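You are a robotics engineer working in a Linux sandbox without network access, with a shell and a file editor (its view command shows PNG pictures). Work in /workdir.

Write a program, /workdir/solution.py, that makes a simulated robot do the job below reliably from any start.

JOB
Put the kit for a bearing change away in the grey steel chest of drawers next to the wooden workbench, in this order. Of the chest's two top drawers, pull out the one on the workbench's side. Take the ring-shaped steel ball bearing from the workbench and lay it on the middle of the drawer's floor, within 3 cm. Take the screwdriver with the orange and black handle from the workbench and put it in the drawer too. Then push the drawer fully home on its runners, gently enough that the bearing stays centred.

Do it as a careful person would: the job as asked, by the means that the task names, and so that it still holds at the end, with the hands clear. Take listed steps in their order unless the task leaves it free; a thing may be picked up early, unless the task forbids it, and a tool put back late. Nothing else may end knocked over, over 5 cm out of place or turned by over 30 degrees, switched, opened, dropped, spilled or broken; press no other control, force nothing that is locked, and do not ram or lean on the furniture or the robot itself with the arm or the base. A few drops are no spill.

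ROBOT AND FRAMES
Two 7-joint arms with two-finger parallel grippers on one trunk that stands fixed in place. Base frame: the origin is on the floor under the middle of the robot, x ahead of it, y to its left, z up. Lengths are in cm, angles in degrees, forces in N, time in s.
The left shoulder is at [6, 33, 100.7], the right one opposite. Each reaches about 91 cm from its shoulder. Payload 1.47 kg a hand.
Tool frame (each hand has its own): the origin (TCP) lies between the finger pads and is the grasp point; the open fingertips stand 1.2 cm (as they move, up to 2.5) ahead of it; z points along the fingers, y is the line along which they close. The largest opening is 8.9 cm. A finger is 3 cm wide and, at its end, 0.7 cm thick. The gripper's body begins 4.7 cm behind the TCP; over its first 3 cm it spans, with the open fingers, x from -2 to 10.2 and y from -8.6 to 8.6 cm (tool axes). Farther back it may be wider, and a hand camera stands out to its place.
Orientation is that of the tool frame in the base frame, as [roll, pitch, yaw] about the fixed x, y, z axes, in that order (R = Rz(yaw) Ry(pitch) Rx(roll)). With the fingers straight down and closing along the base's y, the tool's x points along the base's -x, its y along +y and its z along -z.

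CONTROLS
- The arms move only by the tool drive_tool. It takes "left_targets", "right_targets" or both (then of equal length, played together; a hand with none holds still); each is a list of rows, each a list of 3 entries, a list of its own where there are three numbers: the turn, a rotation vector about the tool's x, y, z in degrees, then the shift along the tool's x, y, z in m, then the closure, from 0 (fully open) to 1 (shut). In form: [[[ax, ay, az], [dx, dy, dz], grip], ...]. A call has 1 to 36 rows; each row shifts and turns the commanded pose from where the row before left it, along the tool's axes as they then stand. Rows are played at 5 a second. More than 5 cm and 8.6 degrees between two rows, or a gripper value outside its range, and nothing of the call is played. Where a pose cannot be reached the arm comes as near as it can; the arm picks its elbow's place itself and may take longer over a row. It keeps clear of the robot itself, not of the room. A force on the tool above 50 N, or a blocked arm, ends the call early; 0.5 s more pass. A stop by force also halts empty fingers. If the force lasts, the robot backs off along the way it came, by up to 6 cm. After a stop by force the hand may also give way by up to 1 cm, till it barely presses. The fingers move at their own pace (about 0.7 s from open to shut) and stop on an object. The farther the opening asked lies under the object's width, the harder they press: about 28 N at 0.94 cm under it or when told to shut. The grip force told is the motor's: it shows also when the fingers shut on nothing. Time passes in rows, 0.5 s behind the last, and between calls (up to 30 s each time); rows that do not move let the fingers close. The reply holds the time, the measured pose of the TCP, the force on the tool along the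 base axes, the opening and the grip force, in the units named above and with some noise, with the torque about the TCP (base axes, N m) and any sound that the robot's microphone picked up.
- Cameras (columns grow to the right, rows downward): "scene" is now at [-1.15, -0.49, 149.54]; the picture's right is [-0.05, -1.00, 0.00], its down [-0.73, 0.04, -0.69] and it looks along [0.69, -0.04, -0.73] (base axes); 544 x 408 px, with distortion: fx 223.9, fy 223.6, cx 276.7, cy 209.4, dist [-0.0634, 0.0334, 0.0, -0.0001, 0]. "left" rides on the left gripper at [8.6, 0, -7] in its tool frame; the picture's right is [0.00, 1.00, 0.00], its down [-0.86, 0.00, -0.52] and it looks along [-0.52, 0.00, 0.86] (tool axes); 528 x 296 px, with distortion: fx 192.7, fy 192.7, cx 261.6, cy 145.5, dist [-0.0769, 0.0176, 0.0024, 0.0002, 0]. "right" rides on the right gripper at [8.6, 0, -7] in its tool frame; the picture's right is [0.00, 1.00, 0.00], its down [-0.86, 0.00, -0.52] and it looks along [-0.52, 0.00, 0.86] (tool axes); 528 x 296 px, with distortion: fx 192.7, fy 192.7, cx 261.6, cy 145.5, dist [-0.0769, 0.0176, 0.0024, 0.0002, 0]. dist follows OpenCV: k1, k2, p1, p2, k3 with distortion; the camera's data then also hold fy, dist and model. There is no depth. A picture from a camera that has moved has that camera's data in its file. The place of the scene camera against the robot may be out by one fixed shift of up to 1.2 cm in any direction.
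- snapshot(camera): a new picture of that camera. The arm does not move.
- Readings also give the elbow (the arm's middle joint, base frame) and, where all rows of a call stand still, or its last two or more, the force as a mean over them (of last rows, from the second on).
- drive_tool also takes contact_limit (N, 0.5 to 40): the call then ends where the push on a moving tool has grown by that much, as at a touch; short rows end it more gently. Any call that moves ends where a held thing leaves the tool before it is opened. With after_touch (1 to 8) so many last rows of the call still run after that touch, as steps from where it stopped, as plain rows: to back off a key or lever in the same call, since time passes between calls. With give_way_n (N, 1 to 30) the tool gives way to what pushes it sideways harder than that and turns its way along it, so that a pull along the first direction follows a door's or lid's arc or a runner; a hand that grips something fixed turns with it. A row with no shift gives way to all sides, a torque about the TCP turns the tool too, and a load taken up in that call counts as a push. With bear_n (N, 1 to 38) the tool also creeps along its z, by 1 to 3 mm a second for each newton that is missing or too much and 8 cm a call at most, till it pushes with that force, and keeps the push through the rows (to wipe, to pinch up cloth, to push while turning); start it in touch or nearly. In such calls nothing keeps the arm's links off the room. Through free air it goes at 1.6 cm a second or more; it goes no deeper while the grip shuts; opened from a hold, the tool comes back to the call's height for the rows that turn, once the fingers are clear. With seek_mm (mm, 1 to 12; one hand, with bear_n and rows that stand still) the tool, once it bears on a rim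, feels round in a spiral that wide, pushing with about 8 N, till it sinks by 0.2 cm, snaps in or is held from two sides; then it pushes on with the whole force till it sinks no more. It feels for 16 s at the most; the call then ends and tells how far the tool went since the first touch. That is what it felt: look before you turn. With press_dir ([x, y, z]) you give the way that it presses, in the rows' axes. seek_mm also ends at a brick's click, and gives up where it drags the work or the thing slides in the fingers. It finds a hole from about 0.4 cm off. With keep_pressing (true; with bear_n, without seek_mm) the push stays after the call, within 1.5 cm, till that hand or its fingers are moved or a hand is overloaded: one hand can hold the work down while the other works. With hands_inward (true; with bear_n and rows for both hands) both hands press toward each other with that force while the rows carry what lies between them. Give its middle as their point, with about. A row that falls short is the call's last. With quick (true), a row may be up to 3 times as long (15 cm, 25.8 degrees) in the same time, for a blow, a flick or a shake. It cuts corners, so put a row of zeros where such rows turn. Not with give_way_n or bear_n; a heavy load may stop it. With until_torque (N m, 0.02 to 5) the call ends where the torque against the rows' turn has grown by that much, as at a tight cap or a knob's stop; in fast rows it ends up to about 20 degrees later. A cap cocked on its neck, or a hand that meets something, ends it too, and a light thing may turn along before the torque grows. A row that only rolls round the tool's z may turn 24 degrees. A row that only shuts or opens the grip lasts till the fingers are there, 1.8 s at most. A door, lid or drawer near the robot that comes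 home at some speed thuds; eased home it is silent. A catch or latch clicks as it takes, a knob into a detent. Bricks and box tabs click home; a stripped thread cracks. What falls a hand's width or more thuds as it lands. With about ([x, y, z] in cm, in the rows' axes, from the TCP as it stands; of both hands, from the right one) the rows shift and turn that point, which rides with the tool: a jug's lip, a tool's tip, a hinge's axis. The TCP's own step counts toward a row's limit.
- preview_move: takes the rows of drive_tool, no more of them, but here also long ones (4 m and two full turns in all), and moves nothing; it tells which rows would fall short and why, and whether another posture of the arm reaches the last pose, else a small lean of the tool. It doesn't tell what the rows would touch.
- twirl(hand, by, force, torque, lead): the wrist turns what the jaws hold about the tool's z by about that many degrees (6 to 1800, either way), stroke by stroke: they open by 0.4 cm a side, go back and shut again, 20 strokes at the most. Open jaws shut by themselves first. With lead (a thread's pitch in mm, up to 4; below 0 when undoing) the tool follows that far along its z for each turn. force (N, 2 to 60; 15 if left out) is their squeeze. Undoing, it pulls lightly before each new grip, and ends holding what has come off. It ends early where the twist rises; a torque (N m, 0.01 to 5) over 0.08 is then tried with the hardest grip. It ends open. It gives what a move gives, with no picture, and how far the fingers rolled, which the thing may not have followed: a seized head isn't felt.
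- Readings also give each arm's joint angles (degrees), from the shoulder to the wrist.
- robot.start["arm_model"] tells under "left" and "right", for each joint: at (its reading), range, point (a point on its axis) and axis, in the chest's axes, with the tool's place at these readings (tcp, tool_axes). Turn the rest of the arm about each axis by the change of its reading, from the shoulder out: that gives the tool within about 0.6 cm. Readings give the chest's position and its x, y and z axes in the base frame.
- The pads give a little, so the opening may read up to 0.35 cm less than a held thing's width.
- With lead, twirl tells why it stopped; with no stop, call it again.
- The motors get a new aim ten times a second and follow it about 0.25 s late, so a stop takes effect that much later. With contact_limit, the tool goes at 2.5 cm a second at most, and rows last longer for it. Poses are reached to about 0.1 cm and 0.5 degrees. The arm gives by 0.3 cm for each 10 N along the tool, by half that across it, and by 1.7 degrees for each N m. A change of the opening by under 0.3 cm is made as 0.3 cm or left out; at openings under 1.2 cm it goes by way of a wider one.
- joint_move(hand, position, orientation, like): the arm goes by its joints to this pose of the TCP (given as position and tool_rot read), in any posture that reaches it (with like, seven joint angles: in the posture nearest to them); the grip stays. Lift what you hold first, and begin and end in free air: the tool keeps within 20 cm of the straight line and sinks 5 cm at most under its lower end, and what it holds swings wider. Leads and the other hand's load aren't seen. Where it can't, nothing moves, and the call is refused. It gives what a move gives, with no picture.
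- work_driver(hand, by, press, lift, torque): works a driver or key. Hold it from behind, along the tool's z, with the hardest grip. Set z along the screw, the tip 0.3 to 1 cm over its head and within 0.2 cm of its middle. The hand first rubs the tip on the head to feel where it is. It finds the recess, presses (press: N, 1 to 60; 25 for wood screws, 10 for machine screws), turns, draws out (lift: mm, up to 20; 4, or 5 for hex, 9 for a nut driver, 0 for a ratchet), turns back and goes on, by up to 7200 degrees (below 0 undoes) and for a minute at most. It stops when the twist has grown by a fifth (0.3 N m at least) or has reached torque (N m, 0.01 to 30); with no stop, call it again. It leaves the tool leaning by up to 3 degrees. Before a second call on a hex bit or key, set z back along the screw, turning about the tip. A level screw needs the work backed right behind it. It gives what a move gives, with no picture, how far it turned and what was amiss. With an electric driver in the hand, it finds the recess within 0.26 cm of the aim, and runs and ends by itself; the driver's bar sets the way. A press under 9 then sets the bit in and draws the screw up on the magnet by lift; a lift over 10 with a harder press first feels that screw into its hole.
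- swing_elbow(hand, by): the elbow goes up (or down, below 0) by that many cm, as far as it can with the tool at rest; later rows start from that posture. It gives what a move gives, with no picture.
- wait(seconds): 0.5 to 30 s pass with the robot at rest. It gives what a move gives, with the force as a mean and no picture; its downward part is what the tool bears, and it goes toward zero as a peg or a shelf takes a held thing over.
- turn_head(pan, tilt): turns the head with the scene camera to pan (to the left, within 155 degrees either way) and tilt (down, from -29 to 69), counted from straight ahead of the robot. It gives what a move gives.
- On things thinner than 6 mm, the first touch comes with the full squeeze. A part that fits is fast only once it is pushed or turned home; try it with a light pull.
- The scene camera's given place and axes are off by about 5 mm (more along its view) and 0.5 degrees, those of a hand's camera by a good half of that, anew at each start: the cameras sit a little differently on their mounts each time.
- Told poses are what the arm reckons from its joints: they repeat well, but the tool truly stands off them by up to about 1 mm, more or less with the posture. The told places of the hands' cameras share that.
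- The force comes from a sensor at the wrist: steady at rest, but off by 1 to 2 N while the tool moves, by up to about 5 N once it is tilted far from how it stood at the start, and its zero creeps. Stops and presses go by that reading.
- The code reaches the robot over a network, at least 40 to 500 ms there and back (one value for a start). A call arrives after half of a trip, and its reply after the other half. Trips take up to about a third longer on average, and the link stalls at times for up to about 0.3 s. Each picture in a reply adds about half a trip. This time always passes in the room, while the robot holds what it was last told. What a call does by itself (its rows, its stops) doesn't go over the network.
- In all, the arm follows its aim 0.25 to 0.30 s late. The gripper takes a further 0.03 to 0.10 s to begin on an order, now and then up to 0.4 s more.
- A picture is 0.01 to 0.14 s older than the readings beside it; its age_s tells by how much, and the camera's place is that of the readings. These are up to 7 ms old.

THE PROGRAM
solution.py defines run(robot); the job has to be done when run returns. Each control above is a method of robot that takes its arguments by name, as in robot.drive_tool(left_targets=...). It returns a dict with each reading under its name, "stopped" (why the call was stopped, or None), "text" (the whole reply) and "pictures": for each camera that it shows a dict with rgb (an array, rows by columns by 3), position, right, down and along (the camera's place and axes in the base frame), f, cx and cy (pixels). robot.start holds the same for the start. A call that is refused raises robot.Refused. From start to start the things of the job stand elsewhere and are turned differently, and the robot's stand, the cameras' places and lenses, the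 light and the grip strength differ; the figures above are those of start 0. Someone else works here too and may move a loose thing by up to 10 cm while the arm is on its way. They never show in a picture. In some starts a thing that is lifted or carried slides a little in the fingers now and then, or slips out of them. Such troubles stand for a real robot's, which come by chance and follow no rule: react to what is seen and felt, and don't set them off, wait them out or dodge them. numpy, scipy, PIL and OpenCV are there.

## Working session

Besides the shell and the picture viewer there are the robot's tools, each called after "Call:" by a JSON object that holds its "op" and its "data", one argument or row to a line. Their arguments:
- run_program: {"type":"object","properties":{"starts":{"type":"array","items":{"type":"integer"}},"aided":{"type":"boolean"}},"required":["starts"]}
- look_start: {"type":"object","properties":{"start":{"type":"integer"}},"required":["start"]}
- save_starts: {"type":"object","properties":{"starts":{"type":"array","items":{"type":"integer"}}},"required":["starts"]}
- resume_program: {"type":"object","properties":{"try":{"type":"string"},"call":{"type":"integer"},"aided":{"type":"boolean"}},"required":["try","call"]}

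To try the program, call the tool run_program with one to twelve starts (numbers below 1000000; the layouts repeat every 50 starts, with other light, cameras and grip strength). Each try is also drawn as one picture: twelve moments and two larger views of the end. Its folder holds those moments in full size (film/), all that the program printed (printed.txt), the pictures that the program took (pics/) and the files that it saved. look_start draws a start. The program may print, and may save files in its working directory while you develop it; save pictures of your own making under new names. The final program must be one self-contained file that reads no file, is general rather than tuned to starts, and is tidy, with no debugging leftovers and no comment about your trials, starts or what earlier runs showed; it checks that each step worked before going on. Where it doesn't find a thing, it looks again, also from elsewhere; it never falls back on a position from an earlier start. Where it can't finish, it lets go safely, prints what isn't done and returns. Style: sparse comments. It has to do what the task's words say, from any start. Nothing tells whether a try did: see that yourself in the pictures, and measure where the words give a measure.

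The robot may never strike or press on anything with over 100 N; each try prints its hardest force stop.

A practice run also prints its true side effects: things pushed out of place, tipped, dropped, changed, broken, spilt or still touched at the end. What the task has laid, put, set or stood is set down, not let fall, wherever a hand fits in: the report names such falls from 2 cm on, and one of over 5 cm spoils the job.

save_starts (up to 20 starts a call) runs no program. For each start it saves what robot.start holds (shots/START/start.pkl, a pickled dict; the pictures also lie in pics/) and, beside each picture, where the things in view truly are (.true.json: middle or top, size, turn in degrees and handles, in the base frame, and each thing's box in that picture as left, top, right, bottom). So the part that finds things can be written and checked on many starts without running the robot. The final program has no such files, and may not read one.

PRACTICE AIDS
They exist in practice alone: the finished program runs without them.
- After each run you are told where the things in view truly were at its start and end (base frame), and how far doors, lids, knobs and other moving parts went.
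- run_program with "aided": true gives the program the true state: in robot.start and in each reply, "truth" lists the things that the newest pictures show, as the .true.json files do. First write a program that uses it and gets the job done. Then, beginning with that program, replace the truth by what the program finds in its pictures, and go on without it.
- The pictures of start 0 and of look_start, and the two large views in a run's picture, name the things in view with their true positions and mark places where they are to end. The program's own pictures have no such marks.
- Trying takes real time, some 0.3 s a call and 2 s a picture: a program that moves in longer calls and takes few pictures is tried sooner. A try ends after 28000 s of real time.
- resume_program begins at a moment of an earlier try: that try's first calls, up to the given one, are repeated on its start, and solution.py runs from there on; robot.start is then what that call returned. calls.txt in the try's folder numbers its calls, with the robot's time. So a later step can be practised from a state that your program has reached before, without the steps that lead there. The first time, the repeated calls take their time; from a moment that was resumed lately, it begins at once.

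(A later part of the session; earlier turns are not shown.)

```bash
cd /workdir && cat build.sh && wc -l src/* && cat src/a_head.py src/b_arm.py
```

```text
#!/bin/bash
cd /workdir; cat src/[a-f]_*.py > dev/sol.py; cat src/[a-g]_*.py > solution.py
   96 src/a_head.py
  118 src/b_arm.py
  224 src/c_vision.py
  164 src/d_site.py
  187 src/e_plan.py
  649 src/f_job.py
   36 src/g_debug.py
 1474 total
"""Put a ball bearing and a screwdriver away in the top drawer next to the workbench.

Lengths are in cm, angles in degrees, forces in N; positions are in the robot's base frame.
"""
from collections import namedtuple
from copy import copy
from itertools import chain

import cv2
import numpy as np
from scipy import ndimage
from scipy.optimize import minimize
from scipy.spatial import cKDTree
from scipy.spatial.transform import Rotation

# The robot
HANDS = ("left", "right")
MAX_OPENING, FINGER_WIDTH, FINGER_THICKNESS = 8.87, 3.0, 0.7
PLATE_FRONT, PLATE_TOP = 16.0, 74.0
PARKED = np.array([39.0, -67.0, -27.0, 104.0, -33.0, 130.0, -137.0])

# The chest. Depths count from the face of the shut drawers.
CHEST_TOP, CHEST_DEPTH, CHEST_EDGE, COLUMN_PITCH = 88.0, 50.0, 1.1, 40.6
LABEL_HEIGHTS, LABEL_LENGTH, LABEL_WIDTH = (83.8, 65.1, 46.4), 13.2, 2.5
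FRONT_HALF_WIDTH, FRONT_BOTTOM, FRONT_TOP, FRONT_THICKNESS = 19.0, 67.5, 86.5, 1.9
BAR_HEIGHT, BAR_STANDOFF, BAR_DIAMETER = 75.0, 3.4, 1.0
FLOOR_HEIGHT, FLOOR_HALF_WIDTH, FLOOR_LENGTH, WALL_TOP = 69.4, 17.4, 42.6, 85.3
FLOOR_MIDDLE = FRONT_THICKNESS + FLOOR_LENGTH / 2
TRAVEL = 33.7

# The workbench and the kit
BENCH_TOP = 90.0
BEARING_DIAMETER, BEARING_HEIGHT = 4.2, 1.2
HANDLE_DIAMETER = 3.1
TOOLS_HEIGHT = 3.4

UP = np.array([0.0, 0.0, 1.0])


class Trouble(Exception):
    """A step that cannot be done."""


def other(hand):
    return HANDS[1 - HANDS.index(hand)]


# ---------------------------------------------------------------- geometry

def unit(v):
    v = np.asarray(v, float)
    return v / np.linalg.norm(v, axis=-1, keepdims=True)


def heading(angle):
    a = np.radians(angle)
    return np.stack([np.cos(a), np.sin(a), np.zeros_like(a)], -1)


def azimuth(v):
    return np.degrees(np.arctan2(v[..., 1], v[..., 0]))


def wrap(angle):
    return (angle + 180) % 360 - 180


def turn(axis, angle):
    """Rotation matrices about the axis x, y or z."""
    a = np.radians(np.asarray(angle, float))
    i, j = {"x": (1, 2), "y": (2, 0), "z": (0, 1)}[axis]
    r = np.zeros(a.shape + (3, 3))
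    r[..., 3 - i - j, 3 - i - j] = 1
    r[..., i, i] = r[..., j, j] = np.cos(a)
    r[..., j, i], r[..., i, j] = np.sin(a), -np.sin(a)
    return r


def apply(r, v):
    return (r @ np.asarray(v, float)[..., None])[..., 0]


def transposed(r):
    return np.swapaxes(r, -1, -2)


def downward(facing, lean=0.0, roll=0.0):
    """Fingers down with the camera on the side `facing`; the wrist leans to that side and rolls across it."""
    return turn("z", facing) @ turn("x", roll) @ turn("y", lean) @ turn("x", 180)


def tip_length(opening):
    """How far the fingertips stand ahead of the TCP; they swing forward as they close."""
    return 1.2 + 5.5 * (np.sqrt(1 - ((opening / 2 - 0.9) / 5.5) ** 2) - 0.764)


# ---------------------------------------------------------------- arm model

# Spheres round the links of the right arm: (link, place in its frame, radius)
LINK_SPHERES = [
    (0, (0, 0, 0), 5.8), (0, (0, 0, -10), 5.5), (0, (0, 0, -20), 6.3),
    (1, (0, 9, 0), 5.5), (1, (0, 9, 8), 5.2), (1, (0, 8, 14), 5.2), (1, (0, 1, 17), 5.2),
    (2, (0, 0, 23), 5.0),
    (3, (0, 0, 0), 5.2), (3, (0, -7, 0), 5.2), (3, (-3.5, -7.5, 7), 5.0), (3, (-7, -7, 13), 5.0),
    (3, (-7.7, 0, 15), 4.6),
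    (4, (0, 0, -12.5), 4.6), (4, (0, -3.5, -6.5), 4.2), (4, (0, -5, 0), 4.3),
    (5, (0, 1, 0), 4.5), (5, (-7.6, 0, -1.5), 4.6), (5, (-7.6, 0, 3.5), 4.6), (5, (-7.6, 0, 8), 4.6)]
BASE_SPHERES, FOREARM_SPHERE, LINK_MARGIN = 3, 13, 1.0


def hand_spheres(opening):
    """Spheres (x, y, z, radius) round the gripper and its camera in the tool frame, without the fingers."""
    knuckle = 3.2 + 0.42 * opening
    return np.array([(0, 0, -13.5, 4.6), (0, 2, -9.5, 3.8), (0, -2, -9.5, 3.8), (0, knuckle, -5.8, 1.7),
                     (0, -knuckle, -5.8, 1.7), (8.6, 0, -7, 2.0), (6, 0, -10.5, 1.8)])


def finger_spheres(opening):
    y, z = opening / 2 + 0.4, tip_length(opening)
    return np.array([(x, side * y, z - back, 0.8) for x in (0.9, -0.9) for side in (1, -1) for back in (0.6, 3)])


class Arm:
    """Kinematics of one arm for batches of postures; the joints turn about z, y, z, y, z, y, z."""

    def __init__(self, start, hand):
        model = start["arm_model"][hand]
        self.limits = np.array(model["range"], float)
        origin = np.array(start["chest position"], float)
        rot, shift, points, axes = np.eye(3), np.zeros(3), [], []
        for point, axis, angle in zip(np.array(model["point"]), unit(model["axis"]), model["at"]):
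            points.append(rot @ point + shift)
            axes.append(rot @ axis)
            back = Rotation.from_rotvec(-angle * axis, degrees=True).as_matrix()
            rot, shift = rot @ back, shift + rot @ (point - back @ point)
        self.sign = np.sign(np.sum(axes, axis=1))
        self.shoulder = points[0] + origin
        self.upper, self.fore = points[3] - points[0], points[4] - points[3]
        to_tcp = rot @ model["tcp"] + shift - points[4]
        self.offset, self.tool = to_tcp * [1, 0, 0], to_tcp * [0, 0, 1]
        self.mount = np.round(rot @ np.array(model["tool_axes"]).T)
        mirror = [1, -1, 1] if hand == "left" else [1, 1, 1]
        self.sphere_link = np.array([s[0] for s in LINK_SPHERES])
        self.sphere_place = np.array([s[1] for s in LINK_SPHERES], float) * mirror
        self.sphere_radius = np.array([s[2] for s in LINK_SPHERES])

    def forward(self, q):
        """The TCP, the tool's rotation, and the origin and rotation of each link."""
        angles = np.asarray(q, float) * self.sign
        rot, place = np.eye(3), np.broadcast_to(self.shoulder, angles.shape[:-1] + (3,))
        steps = {3: self.upper, 4: self.fore, 6: self.offset}
        places, rots = [], []
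        for k, axis in enumerate("zyzyzyz"):
            if k in steps:
                place = place + rot @ steps[k]
            rot = rot @ turn(axis, angles[..., k])
            places.append(place)
            rots.append(rot)
        return place + rot @ self.tool, rot @ self.mount, np.stack(places, -2), np.stack(rots, -3)

    def postures(self, p, r, step=5):
        """Elbow-up postures that reach the poses, in closed form for each angle of the last joint.

        Returns the postures and, for each, the index of its pose.
        """
        last = np.arange(-165, 166, step, dtype=float)
        index, a7 = np.repeat(np.arange(len(p)), len(last)), np.tile(last, len(p))
        r6 = r[index] @ self.mount.T @ turn("z", -a7)
        v = apply(transposed(r6), self.shoulder - p[index]) + self.tool + self.offset
        lu, lf = np.linalg.norm(self.upper), np.linalg.norm(self.fore)
        bend = (np.sum(v * v, -1) - lu ** 2 - lf ** 2) / (2 * lu * lf)
        straight = np.arctan2(self.upper[0], self.upper[2]) - np.arctan2(self.fore[0], self.fore[2])
        a4 = np.degrees(straight + np.arccos(np.clip(bend, -1, 1)))
        u = -self.fore - apply(turn("y", -a4), self.upper)
        ratio = u[:, 2] / np.hypot(v[:, 0], v[:, 2])
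        found = []
        for branch in (1, -1):
            a6 = wrap(np.degrees(np.arctan2(-v[:, 0], v[:, 2]) + branch * np.arccos(np.clip(ratio, -1, 1))))
            a5 = wrap(azimuth(u) - azimuth(apply(turn("y", a6), v)))
            r3 = r6 @ turn("y", -a6) @ turn("z", -a5) @ turn("y", -a4)
            for side in (1, -1):
                a2 = side * np.degrees(np.arccos(np.clip(r3[:, 2, 2], -1, 1)))
                a1 = azimuth(side * r3[:, :, 2])
                a3 = azimuth(side * r3[:, 2, :] * [-1, 1, 1])
                q = np.stack([a1, a2, a3, a4, a5, a6, a7], -1) * self.sign
                ok = (np.abs(bend) < 1) & (np.abs(ratio) < 1) & (self.slack(q) > 0)
                ok &= (np.abs(a3) < 90) & (np.abs(a5) < 135) & (a6 > 0) & (np.abs(a2) < 85)
                found.append((q[ok], index[ok]))
        return np.concatenate([f[0] for f in found]), np.concatenate([f[1] for f in found])

    def slack(self, q):
        """Degrees left to the nearest joint stop or to the stretched elbow."""
        stops = np.minimum(q - self.limits[:, 0], self.limits[:, 1] - q).min(-1)
        return np.minimum(stops, q[..., 3] - 24)

    def follow(self, q, p, r):
        """The postures that the least joint motion gives for nearby poses, and by how much they miss."""
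        for _ in range(3):
            tcp, rot, places, rots = self.forward(q)
            axes = np.stack([rots[:, k, :, 1 if k % 2 else 2] * self.sign[k] for k in range(7)], 1)
            jacobian = np.concatenate([np.cross(axes, tcp[:, None] - places), 20 * axes], -1)
            error = np.concatenate([p - tcp, 10 * np.cross(transposed(rot), transposed(r)).sum(1)], -1)
            gram = transposed(jacobian) @ jacobian + 0.1 * np.eye(6)
            q = q + np.clip(np.degrees(jacobian @ np.linalg.solve(gram, error[..., None]))[..., 0], -15, 15)
        return q, np.linalg.norm(error, axis=-1)

    def spheres(self, q, extra):
        """Centres and radii of the spheres round the arm, then of `extra` ones given in the tool frame."""
        tcp, rot, places, rots = self.forward(q)
        links = places[..., self.sphere_link, :] + apply(rots[..., self.sphere_link, :, :], self.sphere_place)
        hand = tcp[..., None, :] + extra[:, :3] @ transposed(rot)
        return np.concatenate([links, hand], -2), np.r_[self.sphere_radius + LINK_MARGIN, extra[:, 3]]
```

```bash
cd /workdir && cat src/f_job.py src/g_debug.py
```

```text
# ---------------------------------------------------------------- driving the robot

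class Body:
    """The robot's latest readings and the moves that the job is made of."""

    def __init__(self, robot):
        self.robot = robot
        self.readings = dict(robot.start)
        self.arms = {hand: Arm(robot.start, hand) for hand in HANDS}
        self.aim = {hand: self.pose(hand) for hand in HANDS}
        self.closure = {hand: 1 - min(self.opening(hand) / MAX_OPENING, 1) for hand in HANDS}

    def call(self, control, **arguments):
        reply = getattr(self.robot, control)(**arguments)
        self.readings.update(reply)
        debug_call(self, control, arguments, reply)  # DBG
        return reply

    def pose(self, hand):
        r = Rotation.from_euler("xyz", self.readings[hand + "_tool_rot"], degrees=True).as_matrix()
        return np.array(self.readings[hand + "_position"], float), r

    def joints(self, hand):
        return np.array(self.readings[hand + "_joint angles"], float)

    def opening(self, hand):
        return self.readings[hand + "_grip_width"]

    def force(self, hand):
        return np.array(self.readings[hand + "_wrist_force"], float)

    def look(self, camera):
        data = self.call("snapshot", camera=camera)["pictures"][camera]
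        return Picture(data, self.opening(camera) if camera in HANDS else None)

    def rows(self, hand, poses, length, angle):
        """Rows for straight moves through the poses, each with the pose where it ends."""
        (p, r), rows = self.aim[hand], []
        for goal, goal_r in poses:
            swing = Rotation.from_matrix(r.T @ goal_r).as_rotvec(degrees=True)
            steps = 1 + int(max(np.linalg.norm(goal - p) / length, np.linalg.norm(swing) / angle))
            shift, step = (goal - p) / steps, Rotation.from_rotvec(swing / steps, degrees=True).as_matrix()
            for _ in range(steps):
                row = [(swing / steps).tolist(), (r.T @ shift / 100).tolist(), self.closure[hand]]
                p, r = p + shift, r @ step
                rows.append((row, (p, r)))
        return rows

    def can_follow(self, hand, poses):
        rows = [row for row, _ in self.rows(hand, poses, 400, 360)]
        text = self.robot.preview_move(**{hand + "_targets": rows})["text"]
        if "fall short" in text: print('DBG preview', text[:400])
        return "fall short" not in text

    def move(self, hand, poses, speed=20.0, touch=None, rest=0, loaded=False):
        """Straight moves through poses at this speed (cm/s); False if a touch or anything else ended them.

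        A loaded hand lags behind its aim, which is then no sign of having fallen short.
        """
        rows = self.rows(hand, poses, speed / 5, 8.4)
        rows += [([[0.0] * 3, [0.0] * 3, self.closure[hand]], rows[-1][1] if rows else self.aim[hand])] * rest
        limit = {} if touch is None else {"contact_limit": touch}
        for k in range(0, len(rows), 36):
            part = rows[k:k + 36]
            reply = self.call("drive_tool", **{hand + "_targets": [row for row, _ in part]}, **limit)
            if reply["stopped"] or "out of reach" in reply["text"]:
                self.aim[hand] = self.pose(hand)
                return False
            self.aim[hand] = part[-1][1]
        miss = np.linalg.norm(self.pose(hand)[0] - self.aim[hand][0])
        if miss > 0.3 and not loaded:
            self.aim[hand] = self.pose(hand)
        return loaded or miss < 2.0

    def shift(self, hand, by, **how):
        p, r = self.aim[hand]
        return self.move(hand, [(p + by, r)], **how)

    def grip(self, hand, opening):
        self.closure[hand] = float(np.clip(1 - opening / MAX_OPENING, 0, 1))
        self.move(hand, [], rest=3)

    def take_posture(self, hand, goal):
        """Goes by the joints, in stages short enough for the arm to keep to the postures asked."""
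        for _ in range(12):
            here = self.joints(hand)
            if np.abs(goal - here).max() < 2:
                return True
            stages = np.ceil(np.abs(goal - here).max() / 42)
            q = here + (goal - here) / stages
            p, r = self.arms[hand].forward(q)[:2]
            try:
                reply = self.call("joint_move", hand=hand, position=p.tolist(), like=q.tolist(),
                                  orientation=Rotation.from_matrix(r).as_euler("xyz", degrees=True).tolist())
            except self.robot.Refused as reason:
                print('DBG! refused', np.round(self.joints(hand)), np.round(q), reason)
                return False
            self.aim[hand] = self.pose(hand) if reply["stopped"] else (p, r)
            if np.abs(self.joints(hand) - q).max() > 10: print('DBG! posture', here.round(), q.round(), self.joints(hand).round())
            if reply["stopped"] or stages == 1:
                return not reply["stopped"] and np.abs(self.joints(hand) - goal).max() < 40
        return False


# ---------------------------------------------------------------- the job

HANDLE_OPENING = 2.9
HEAD_VIEWS = ((0, 50), (-20, 48), (22, 58), (0, 68), (-40, 50), (45, 50), (0, 35))
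Transfer = namedtuple("Transfer", "score pick style placings")
Carry = namedtuple("Carry", "score lift across descent way_out")


class Job:
    def __init__(self, robot):
        self.body = Body(robot)
        self.site = self.overview = None
        self.ready = {hand: self.body.joints(hand) for hand in HANDS}
        self.way_out = {hand: [] for hand in HANDS}
        self.sighted, self.stowed = {}, {}

    # -- getting about

    def planner(self, hand, opening, held=None, clutter=None):
        low = finger_spheres(opening) if held is None else np.vstack([finger_spheres(opening), held])
        return Planner(hand, self.body.arms, self.site, opening, low, clutter)

    def withdraw(self, hand):
        """Back along the way the hand came in, and up to where it may swing freely."""
        height = self.body.pose(hand)[0][2]
        way, self.way_out[hand] = [pose for pose in self.way_out[hand] if pose[0][2] > height], []
        if way:
            self.body.move(hand, way)
        rise = ENTRY_HEIGHT - self.body.pose(hand)[0][2]
        if rise > 1.5:
            self.body.shift(hand, rise * UP, touch=15 if rise > 5 else None)

    def swing_to(self, hand, q):
        self.withdraw(hand)
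        here = self.body.joints(hand)
        ways = [[q], [(here + q) / 2 + [0, -15, 0, -10, 0, 10, 0], q], [self.ready[hand], q]]
        if self.site is not None:
            planner = self.planner(hand, MAX_OPENING)
            ways.sort(key=lambda way: -min(planner.sweep([here] + way), 3))
            print('DBG sweep', [float(round(planner.sweep([here] + way), 1)) for way in ways])
        for way in ways:
            if all(self.body.take_posture(hand, posture) for posture in way):
                return
        raise Trouble(f"the {hand} arm cannot get into position")

    def park(self, *hands):
        for hand in hands or HANDS:
            if np.linalg.norm(self.body.pose(hand)[0] - self.body.arms[hand].forward(PARKED)[0]) > 2:
                self.swing_to(hand, PARKED)

    def enter(self, plan):
        """Goes to the beginning of a plan; False if the route doesn't work from the posture reached."""
        self.park(other(plan.hand))
        self.swing_to(plan.hand, plan.first)
        return plan.planner.allows(self.body.joints(plan.hand), plan.route)

    def go_down(self, hand, pose, **how):
        """Moves on along a route and remembers the way back."""
        self.way_out[hand].insert(0, self.body.aim[hand])
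        return self.body.move(hand, [pose], **how)

    # -- looking

    def head_pictures(self, views=HEAD_VIEWS):
        self.park()
        for pan, tilt in views:
            self.body.call("turn_head", pan=pan, tilt=tilt)
            self.body.call("wait", seconds=0.5)
            yield self.body.look("scene")

    def hand_pictures(self, places, facings, leans=(0,)):
        """A picture from each of the places at which a hand can hold its camera."""
        attitudes = [(facing, lean) for facing in facings for lean in leans]
        costs = [0.02 * (abs(wrap(facing - facings[0])) + abs(lean - leans[0])) for facing, lean in attitudes]
        for place in places:
            routes = [[(place, downward(*attitude))] for attitude in attitudes]
            plans = [plan for hand in HANDS
                     for plan in self.planner(hand, MAX_OPENING).from_anywhere(routes, costs, self.body.joints(hand))]
            if plans:
                plan = max(plans, key=lambda plan: plan.score)
                self.enter(plan)
                self.body.grip(plan.hand, MAX_OPENING)
                yield self.body.look(plan.hand)

    def survey(self):
        for picture in self.head_pictures():
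            self.site = next(filter(None, (Site.beside_bench(picture, front) for front in find_chest(picture))), None)
            if self.site is not None:
                break
        else:
            raise Trouble("the chest of drawers next to the workbench was not found")
        self.overview = picture
        for kit in (BEARING, SCREWDRIVER):
            self.sighted[kit] = self.spot(kit, picture, [BENCH_TOP]), picture
        print('DBG! survey', self.site.origin, self.site.yaw, self.site.bench_front, self.site.bench_edge, {k.name: v[0] for k, v in self.sighted.items()})
        self.survey_front()

    def survey_front(self):
        site = self.site
        places = [site.at(depth, across, ENTRY_HEIGHT) for depth, across in ((-13, -8), (-16, 0), (-11, -16), (-19, -8))]
        for picture in self.hand_pictures(places, site.yaw + np.array([180, 160, 200, 140, 220]), (12, 0)):
            front = refine_chest(picture, site.pose(), site.column)
            if front is not None:
                # Until the bar has been felt, err on the side on which the fingers have more room.
                site.set_pose(front - [*0.4 * site.inward[:2], 0])
                print('DBG! front', site.origin, site.yaw)
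                return
        raise Trouble("the drawer's front was not made out from close by")

    def spot(self, kit, picture, heights, near=None, radius=16.0):
        """The best sighting of the thing on these surfaces, or None."""
        found = []
        for height in heights:
            if near is None:
                grid = level_grid((0, -100), (110, 100), height, 0.3)
            else:
                grid = level_grid(near - radius, near + radius, height, 0.2)
            inside = self.site.on_surface(grid, height, -1.5) & np.isfinite(picture.sample(picture.light, grid))
            inside &= np.min([np.linalg.norm(grid - arm.shoulder, axis=-1) for arm in self.body.arms.values()], 0) < 95
            found.append(kit.find(picture, grid, inside) if inside.any() else None)
        return max(filter(None, found), key=lambda sighting: sighting.score, default=None)

    def drawer_pictures(self):
        site = self.site
        places = [site.at(depth - site.pulled, across, ENTRY_HEIGHT) for depth, across in ((10, 0), (15, 6))]
        return self.hand_pictures(places, site.yaw + np.arange(180, 540, 30), (0, 15, -15))

    def search(self, kit):
        """Looks everywhere with the head and the hands; gives the sighting and its picture."""
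        site = self.site
        over_bench = [site.at(site.bench_front + depth, site.bench_edge + across, ENTRY_HEIGHT + 9)
                      for across in (12, 40) for depth in (12, 35)]
        for picture in chain(self.head_pictures(HEAD_VIEWS[:2]), self.drawer_pictures(), self.head_pictures(HEAD_VIEWS[2:]),
                             self.hand_pictures(over_bench, site.yaw + np.arange(180, 540, 30), (0, 15, -15))):
            sighting = self.spot(kit, picture, [BENCH_TOP, FLOOR_HEIGHT, CHEST_TOP, PLATE_TOP])
            print('DBG! search', kit.name, sighting)
            if sighting:
                return sighting, picture
        raise Trouble(f"the {kit.name} was not found")

    def check_travel(self):
        """Trusts the hand's reckoning of the drawer's travel unless the head sees otherwise."""
        site = self.site
        for picture in self.head_pictures(((20, 55), (0, 50), (35, 62))):
            seen = label_travel(picture, site)
            print('DBG! travel', round(site.pulled, 2), 'seen', seen)
            if seen is not None:
                if abs(seen - site.pulled) > 6:
                    site.pulled = seen if seen > 3.5 else 0.0
                return

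    # -- the drawer

    def plan_slide(self, goal, barred):
        """A hand and a grip on the handle with which the drawer can be slid to `goal`."""
        site, shut = self.site, copy(self.site)
        shut.pulled = 0.0  # the drawer travels with the hand, so it is no obstacle
        styles = [(tilt, lean, flip) for tilt in (33, 40) for lean in range(-30, 31, 10) for flip in (1, -1)]
        costs = [0.012 * abs(lean) + 0.03 * (40 - tilt) for tilt, lean, _ in styles]
        routes = [handle_approach(site, handle_pose(site, site.pulled, *style))
                  + handle_approach(site, handle_pose(site, goal, *style))[::-1] for style in styles]
        plans = [plan._replace(tag=styles[plan.tag]) for hand in HANDS
                 for plan in Planner(hand, self.body.arms, shut, HANDLE_OPENING)
                 .from_anywhere(routes, costs, self.body.joints(hand), key=3 if goal > site.pulled else 4, tries=300)]
        return max((plan for plan in plans if (plan.hand, plan.tag) not in barred),
                   key=lambda plan: plan.score, default=None)

    def enter_for_slide(self, goal):
        """Brings a hand above the handle, in a posture from which the robot itself finds the whole slide in reach."""
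        barred = []
        while len(barred) < 5 and (plan := self.plan_slide(goal, barred)):
            if self.enter(plan):
                self.body.grip(plan.hand, HANDLE_OPENING)
                if self.body.can_follow(plan.hand, plan.route[1:]):
                    return plan
            print('DBG! barred', plan.hand, plan.tag, plan.score)
            barred.append((plan.hand, plan.tag))
        return None

    def take_handle(self, plan):
        """Grips the bar; where the fingers find it corrects the drawer's place."""
        body, site, hand = self.body, self.site, plan.hand
        above, near, (p, r) = plan.route[1:4]
        if not (self.go_down(hand, above) and self.go_down(hand, near)):
            return False
        self.go_down(hand, (p, r), touch=5)
        short = (p - body.pose(hand)[0]) @ r[:, 2]
        if short > 0.9:
            print('DBG! handle short', short)
            return False
        body.grip(hand, 0)
        if not self.holds_bar(hand):
            return False
        error = (body.pose(hand)[0] - p) @ r[:, 1] / (site.inward @ r[:, 1])
        if site.pulled == 0:
            site.origin = site.origin + error * site.inward
        else:
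            site.pulled -= error
        print('DBG! bar', plan.hand, plan.tag, round(plan.score, 1), 'short', round(short, 2), 'error', round(error, 2), site.origin, round(site.pulled, 2))
< truncated lines 304-403 >
... style, roll), shoulder, CARRY_HEIGHT, follow)
                  for target, roll, follow in choices]
        return routes, np.array([target.cost + 0.005 * roll ** 2 for target, roll, _ in choices])

    def plan_carry(self, q, placings):
        """The best way from the posture q, at the thing, to one of the placings; None if there is none."""
        planner = placings[0][0].planner
        p, r = planner.arm.forward(q)[:2]
        back = r[:, 2] / r[2, 2]
        low, high = p + 3.5 * back, p + np.clip(CARRY_HEIGHT - p[2], 0, 10) * back
        top = high + max(CARRY_HEIGHT - high[2], 0) * UP
        routes, costs = [], []
        for plan, cost in placings:
            entry, look, check, end = plan.route
            ways = [[(high, r), *crossing((top, r), entry, self.site, long_way), look] for long_way in (False, True)]
            if max(p[2], end[0][2]) < WALL_TOP:
                ways.append([(low, r), *crossing((low, r), check, self.site), check])
            routes += [[(p, r), *way, check, end, look, entry] for way in ways]
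            costs += [cost + effort(way) for way in ways]
        plans = planner.from_here(q, routes, np.array(costs))
        if not plans:
            return None
        route = plans[0].route
        return Carry(plans[0].score, route[1], route[2:-5], route[-5:-2], route[-2:])

    def plan_transfer(self, kit, sighting, clutter, targets, target_clutter, barred):
        """The best way to take the thing and put it on one of the targets, or None."""
        options = []
        for hand in HANDS:
            picker = self.planner(hand, kit.opening, clutter=clutter)
            for style in kit.styles:
                if targets and (hand, style) not in barred:
                    picks = picker.from_anywhere(*self.pick_routes(kit, hand, style, sighting), self.body.joints(hand))
                    options += [(picks, style)] if picks else []
        best = Transfer(-np.inf, None, None, None)
        for picks, style in sorted(options, key=lambda option: -option[0][0].score):
            hand = picks[0].hand
            if picks[0].score < best.score + 0.5:
                break
            routes, costs = self.place_routes(kit, hand, style, targets)
            carrier = self.planner(hand, kit.opening, kit.held_spheres(style), target_clutter)
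            places = carrier.from_anywhere(routes, costs, picks[0].last, tries=300)
            placings = [(plan, costs[plan.tag]) for plan in {plan.tag: plan for plan in places}.values()][:16]
            tried = []
            for pick in picks if places else []:
                if len(tried) == 4 or pick.score + places[0].score + 0.5 < best.score:
                    break
                if all(np.abs(pick.last - q).max() > 35 for q in tried):
                    tried.append(pick.last)
                    carry = self.plan_carry(pick.last, placings)
                    if carry and pick.score + carry.score > best.score:
                        best = Transfer(pick.score + carry.score, pick, style, placings)
        return best if best.pick else None

    def close_in(self, kit, sighting, transfer):
        """Brings the open hand over the thing, looking twice on the way.

        Gives the pose to grip it in, or None if it isn't where it was thought to be; and the latest sighting.
        """
        body, hand, route = self.body, transfer.pick.hand, transfer.pick.route
        rotation = route[-1][1]
        roll = np.degrees(np.arcsin(-rotation[2, 1]))
        body.grip(hand, kit.opening)
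        for stage, tolerance in ((1, 4.5), (2, 2.0)):
            if not self.go_down(hand, route[stage], speed=12, rest=2):
                return None, (None, None)
            picture = body.look(hand)
            seen = self.spot(kit, picture, [sighting.place[2]], sighting.place)
            print('DBG! look', kit.name, stage, seen)
            if seen is None:
                return None, (None, None)
            if kit.is_round:
                sighting, seen = (s._replace(yaw=azimuth(rotation[:, 0])) for s in (sighting, seen))
            elif stage == 2 and abs(wrap(seen.yaw - sighting.yaw)) > 160:
                seen = seen._replace(yaw=seen.yaw + 180)  # too little of the shaft shows from so near
            route = approach(kit.grasp(seen.place, seen.yaw, transfer.style, roll), body.arms[hand].shoulder, ENTRY_HEIGHT)
            if (np.linalg.norm(seen.place - sighting.place) > tolerance or abs(wrap(seen.yaw - sighting.yaw)) > 25
                    or not transfer.pick.planner.allows(body.joints(hand), [body.aim[hand]] + route[2:])):
                return None, (seen, picture)
            sighting = seen
        body.move(hand, [route[2]], speed=8)
        return route[3], (sighting, picture)

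    def reach(self, hand, pose):
        ok = self.go_down(hand, pose, touch=5) or self.body.pose(hand)[0][2] < pose[0][2] + 0.3
        if not ok: print('DBG! no reach', self.body.pose(hand)[0] - pose[0])
        return ok

    def grasp(self, kit, hand):
        self.body.grip(hand, 0)
        print('DBG! grip', self.body.opening(hand), self.body.force(hand))
        if kit.is_held(self.body.opening(hand)):
            return True
        self.body.grip(hand, kit.opening)
        return False

    def carry(self, kit, hand, plan):
        """Lifts the held thing and takes it to just over its place; False if it is lost or the way is blocked."""
        body = self.body
        in_drawer = plan.across[-1][0][2] < WALL_TOP
        for poses, speed, way_out in (([plan.lift], 8, self.way_out[hand]),
                                      (plan.across, 12, plan.way_out if in_drawer else []),
                                      (plan.descent[:-1], 10, plan.way_out)):
            self.way_out[hand] = way_out
            if not (body.move(hand, poses, speed=speed) and kit.is_held(body.opening(hand))):
                print('DBG! carry ended', body.readings['stopped'], body.pose(hand)[0], body.opening(hand))
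                return False
        return True

    def put_down(self, kit, hand, pose):
        """Lowers the held thing until it rests, and lets go; False if it is lost or doesn't get there."""
        body = self.body
        p, r = pose
        self.go_down(hand, (p + 1.2 * UP, r), touch=8)
        for limit in (4, 12):
            if not kit.is_held(body.opening(hand)):
                return False
            body.move(hand, [(p - 1.0 * UP, r)], speed=1.5, touch=limit)
            if body.pose(hand)[0][2] < p[2] + 0.8:
                break
        print('DBG! set', body.pose(hand)[0] - p, body.opening(hand), body.force(hand))
        if body.pose(hand)[0][2] > p[2] + 1.8 or not kit.is_held(body.opening(hand)):
            return False
        body.grip(hand, kit.opening)
        return True

    def put_back(self, kit, pick):
        """Returns a thing that is still in the hand to where it was taken from."""
        print('DBG! put back')
        self.swing_to(pick.hand, pick.first)
        for pose in pick.route[1:-1]:
            self.go_down(pick.hand, pose, speed=10)
        if not self.put_down(kit, pick.hand, pick.route[-1]) and kit.is_held(self.body.opening(pick.hand)):
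            raise Trouble(f"the {kit.name} cannot be put down")

    def look_back(self, kit, hand, place):
        """Draws the hand back from a thing just put down and looks where it lies."""
        way = self.way_out[hand]
        self.way_out[hand] = way[2:]
        self.body.move(hand, way[:2], speed=8, rest=2)
        picture = self.body.look(hand)
        height = FLOOR_HEIGHT if place[2] < WALL_TOP else BENCH_TOP
        sighting = self.spot(kit, picture, [height], place)
        print('DBG! placed', sighting, self.site.floor_middle())
        return (sighting, picture) if sighting else self.search(kit)

    def choose_transfer(self, kit, sighting, picture, barred):
        """Into the drawer if one hand can do it, else to a handier place on the bench."""
        site = self.site
        clutter, taken = self.clutter_round(kit, sighting, picture), self.drawer_clutter(kit)
        transfer = self.plan_transfer(kit, sighting, clutter, drawer_targets(kit, site, taken), taken, barred)
        if transfer is None:
            on_bench = clutter if sighting.place[2] == BENCH_TOP else bench_clutter(self.overview, site)
            transfer = self.plan_transfer(kit, sighting, clutter, bench_targets(kit, site, on_bench), on_bench, barred)
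        return transfer

    def move_thing(self, kit, transfer, pose):
        """Takes the thing that lies under the hand and sets it down; gives where, or None if that failed."""
        hand = transfer.pick.hand
        if not self.reach(hand, pose):
            return None
        plan = self.plan_carry(self.body.joints(hand), transfer.placings)
        print('DBG! carry', plan and round(plan.score, 1), plan and self.site.local(plan.descent[-1][0]) + [self.site.pulled, 0, 0])
        if plan is None or not self.grasp(kit, hand):
            return None
        if self.carry(kit, hand, plan) and self.put_down(kit, hand, plan.descent[-1]):
            return plan.descent[-1][0]
        if kit.is_held(self.body.opening(hand)):
            self.put_back(kit, transfer.pick)
        return None

    def stow(self, kit):
        """Puts the thing in its place; one that slipped is taken up again, wherever it fell."""
        sighting, picture = self.sighted.pop(kit, (None, None))
        failed, failed_at = [], np.zeros(3)
        for _ in range(20):
            if sighting is None:
                sighting, picture = self.search(kit)
            if np.linalg.norm(sighting.place - failed_at) > 4:
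                failed, failed_at = [], sighting.place
            transfer = self.choose_transfer(kit, sighting, picture, [way for way in failed if failed.count(way) > 1])
            if transfer is None:
                if not self.is_stowed(kit, sighting):
                    raise Trouble(f"the {kit.name} lies out of reach")
                print(f"The {kit.name} slipped into the drawer and cannot be taken up again.")
                break
            hand = transfer.pick.hand
            failed.append((hand, transfer.style))
            print('DBG! plan', kit.name, hand, transfer.style, round(transfer.pick.score, 1), round(transfer.score, 1))
            if not self.enter(transfer.pick):
                print('DBG! barred')
                continue
            pose, (sighting, picture) = self.close_in(kit, sighting, transfer)
            if pose is None:
                continue
            place = self.move_thing(kit, transfer, pose)
            sighting, picture = (None, None) if place is None else self.look_back(kit, hand, place)
            if sighting and self.is_stowed(kit, sighting):
                break
        else:
            raise Trouble(f"the {kit.name} could not be put in its place")
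        self.stowed[kit] = sighting

    def is_stowed(self, kit, sighting, tolerance=1.7):
        if sighting.place[2] != FLOOR_HEIGHT:
            return False
        return kit is not BEARING or np.linalg.norm(sighting.place - self.site.floor_middle()) < tolerance

    def check_kit(self):
        """Looks into the drawer once more, and puts right what no longer lies in its place."""
        for _ in range(3):
            missing = list(self.stowed)
            for picture in chain(self.drawer_pictures(), self.head_pictures(HEAD_VIEWS[:3])):
                sightings = {kit: self.spot(kit, picture, [FLOOR_HEIGHT]) for kit in missing}
                print('DBG! check', list(sightings.values()), self.site.floor_middle())
                missing = [kit for kit, seen in sightings.items() if not (seen and self.is_stowed(kit, seen, 2.2))]
                if not missing:
                    return
            self.stow(missing[0])
        raise Trouble("the kit does not stay in its place")

    def let_go(self):
        """Sets down what a hand still holds, and draws the hands clear."""
        body = self.body
        for hand in HANDS:
            if body.closure[hand] == 1 and body.opening(hand) > 0.5:
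                if not self.holds_bar(hand):
                    body.shift(hand, (FLOOR_HEIGHT - body.pose(hand)[0][2]) * UP, touch=6)
                body.grip(hand, body.opening(hand) + 2)
            self.withdraw(hand)


def run(robot):
    np.set_printoptions(precision=2, suppress=True, linewidth=200, legacy="1.25")  # DBG
    job = Job(robot)
    steps = [("find the drawer", job.survey), ("pull the drawer out", job.open_drawer),
             ("lay the bearing on the middle of its floor", lambda: job.stow(BEARING)),
             ("put the screwdriver in", lambda: job.stow(SCREWDRIVER)),
             ("see that both lie in place", job.check_kit), ("push the drawer home", job.close_drawer)]
    for k, (_, step) in enumerate(steps):
        try:
            step()
        except (Trouble, robot.Refused) as reason:
            print(f"Stopped: {reason}. Not done: {'; '.join(name for name, _ in steps[k:])}.")
            job.let_go()
            return
    print("Done: the bearing and the screwdriver are in the drawer, and it is shut.")


LOG = []


def debug_call(body, control, arguments, reply):
    hand = arguments.get("hand") or next((k[:-8] for k in arguments if k.endswith("_targets")), None)
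    line = f"{len(LOG) + 1:3d} t{reply.get('t', 0):6.1f} {control}"
    if hand:
        line += f" {hand[0]} at {np.array(reply[hand + '_position'])} q {np.round(body.joints(hand)).astype(int)} F {body.force(hand)} w {body.opening(hand)}"
    if 'like' in arguments:
        line += f" like {np.round(arguments['like']).astype(int)}"
    if control in ("snapshot", "turn_head"):
        line += " " + str(arguments)
    if reply.get("stopped"):
        line += " STOP " + str(reply["stopped"])
    usual = ("t:", "left_", "right_", "chest ", "head pan", "left joints allow", "right joints allow", "truth")
    extra = [l for l in reply["text"].split("\n") if l and not l.startswith(usual)]
    if extra and control != "snapshot":
        line += " || " + " | ".join(extra)[:400]
    for h in HANDS:
        if reply.get("truth") and control == "snapshot" and h == "left":
            line += " TRUTH " + str([(t["name"][-12:], t.get("centre") or t.get("top"), t.get("yaw"), t.get("tilt")) for t in reply["truth"] if "bearing" in t["name"] or "screwdriver" in t["name"]])
    LOG.append(line)
    with open("log.txt", "a") as f:
        f.write(line + "\n")


_print = print


def print(*a):
    with open("log.txt", "a") as f:
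        _print("       ", *a, file=f)
    if not str(a[0]).startswith("DBG") or str(a[0]).startswith(("DBG! carry ended", "DBG! barred", "DBG! refused", "DBG! put back", "DBG! no reach", "DBG! handle short")):
        _print(*[str(x).replace("the commanded pose is now the measured one", "") for x in a])
```

```bash
cd /workdir && sed -n 296,410p src/f_job.py
```

```text
        if not self.holds_bar(hand):
            return False
        error = (body.pose(hand)[0] - p) @ r[:, 1] / (site.inward @ r[:, 1])
        if site.pulled == 0:
            site.origin = site.origin + error * site.inward
        else:
            site.pulled -= error
        print('DBG! bar', plan.hand, plan.tag, round(plan.score, 1), 'short', round(short, 2), 'error', round(error, 2), site.origin, round(site.pulled, 2))
        return True

    def holds_bar(self, hand):
        return abs(self.body.opening(hand) - BAR_DIAMETER) < 0.45

    def let_go_of_handle(self, hand):
        self.body.move(hand, [self.body.pose(hand)], speed=5.0, loaded=True)
        self.body.grip(hand, HANDLE_OPENING)
        self.way_out[hand] = handle_approach(self.site, self.body.pose(hand))[-2::-1]
        self.withdraw(hand)
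        self.check_travel()

    def slide(self, hand, by, speed):
        """Moves the held drawer outward by so much, checking the hold on the way. False if it ended early."""
        body, site = self.body, self.site
        parts = int(np.ceil(abs(by) / 8))
        for _ in range(parts):
            start = body.pose(hand)[0]
            free = body.shift(hand, -by / parts * site.inward, speed=speed, loaded=True)
            if not self.holds_bar(hand):
                return False
            site.pulled += (start - body.pose(hand)[0]) @ site.inward
            print('DBG slide', round(by, 2), round(site.pulled, 2), np.round(site.axes() @ body.force(hand), 1), body.opening(hand))
            if not free:
                return False
        return True

    def open_drawer(self):
        site = self.site
        goal = site.room_to_pull()
        for nudge in (-1.0, 2.0, -1.0, 0.0):
            # Some reach is kept in hand, so that the bar can be taken again for closing.
            while (plan := self.enter_for_slide(goal + 0.7)) is None:
                goal -= 1.0
                if goal < FLOOR_MIDDLE - 3:
                    raise Trouble("no arm can pull the drawer out")
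            taken = self.take_handle(plan)
            if taken:
                goal = min(goal + 0.2, site.room_to_pull())
                way = goal - site.pulled
                past_catch = min(way, 5.0)
                if self.slide(plan.hand, past_catch, 2.0):
                    self.slide(plan.hand, way - past_catch, 7.0)
            self.let_go_of_handle(plan.hand)
            if site.pulled > min(goal - 1.0, 26.0):
                return
            if site.pulled < 1.2:
                site.pulled = 0.0
                site.origin = site.origin + (not taken) * nudge * site.inward
        raise Trouble("the drawer did not come out")

    def push_home(self, hand):
        """Eases the held drawer in till it stands firm at its stop."""
        body, site = self.body, self.site
        idle = body.force(hand)
        free = self.slide(hand, min(3.0 - site.pulled, 0), 5.0) and self.slide(hand, -site.pulled - 0.5, 0.8)
        for _ in range(12):
            push = (idle - body.force(hand)) @ site.inward
            print('DBG push', round(push, 1), round(site.pulled, 2))
            if not free or push > 38:
                break
            if push > 18 and site.pulled < 0.3:
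                return True
            free = self.slide(hand, -0.5, 0.8)
        return False

    def close_drawer(self):
        for _ in range(4):
            plan = self.enter_for_slide(0.0)
            if plan is None:
                raise Trouble("no arm can push the drawer home")
            home = self.take_handle(plan) and self.push_home(plan.hand)
            self.let_go_of_handle(plan.hand)
            if home and self.site.pulled < 0.5:
                return
        raise Trouble("the drawer did not go fully home")

    # -- the kit

    def clutter_round(self, kit, sighting, picture):
        if sighting.place[2] == BENCH_TOP:
            return bench_clutter(picture, self.site, kit.outline(sighting.place, sighting.yaw))
        return self.drawer_clutter(kit)

    def drawer_clutter(self, kit):
        others = [thing.outline(s.place, s.yaw) for thing, s in self.stowed.items() if thing is not kit]
        return Clutter(np.vstack(others) if others else [], FLOOR_HEIGHT + TOOLS_HEIGHT)

    def pick_routes(self, kit, hand, style, sighting):
        yaws = np.arange(0, 360, 15.0) if kit.is_round else [sighting.yaw]
        shoulder = self.body.arms[hand].shoulder
        choices = [(yaw, roll) for yaw in yaws for roll in kit.rolls]
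        routes = [approach(kit.grasp(sighting.place, yaw, style, roll), shoulder, ENTRY_HEIGHT) for yaw, roll in choices]
        mirrored = kit.is_round and style.lean < 0  # the camera would look straight down on the polished faces
        return routes, np.array([0.0015 * style.lean ** 2 + 0.008 * roll ** 2 + mirrored for _, roll in choices])

    def place_routes(self, kit, hand, style, targets):
        shoulder = self.body.arms[hand].shoulder
        choices = [(target, roll, follow) for target in targets for roll in kit.rolls for follow in (1.0, 0.6)]
        routes = [approach(kit.grasp(target.place, target.yaw, style, roll), shoulder, CARRY_HEIGHT, follow)
                  for target, roll, follow in choices]
        return routes, np.array([target.cost + 0.005 * roll ** 2 for target, roll, _ in choices])

    def plan_carry(self, q, placings):
        """The best way from the posture q, at the thing, to one of the placings; None if there is none."""
        planner = placings[0][0].planner
        p, r = planner.arm.forward(q)[:2]
```

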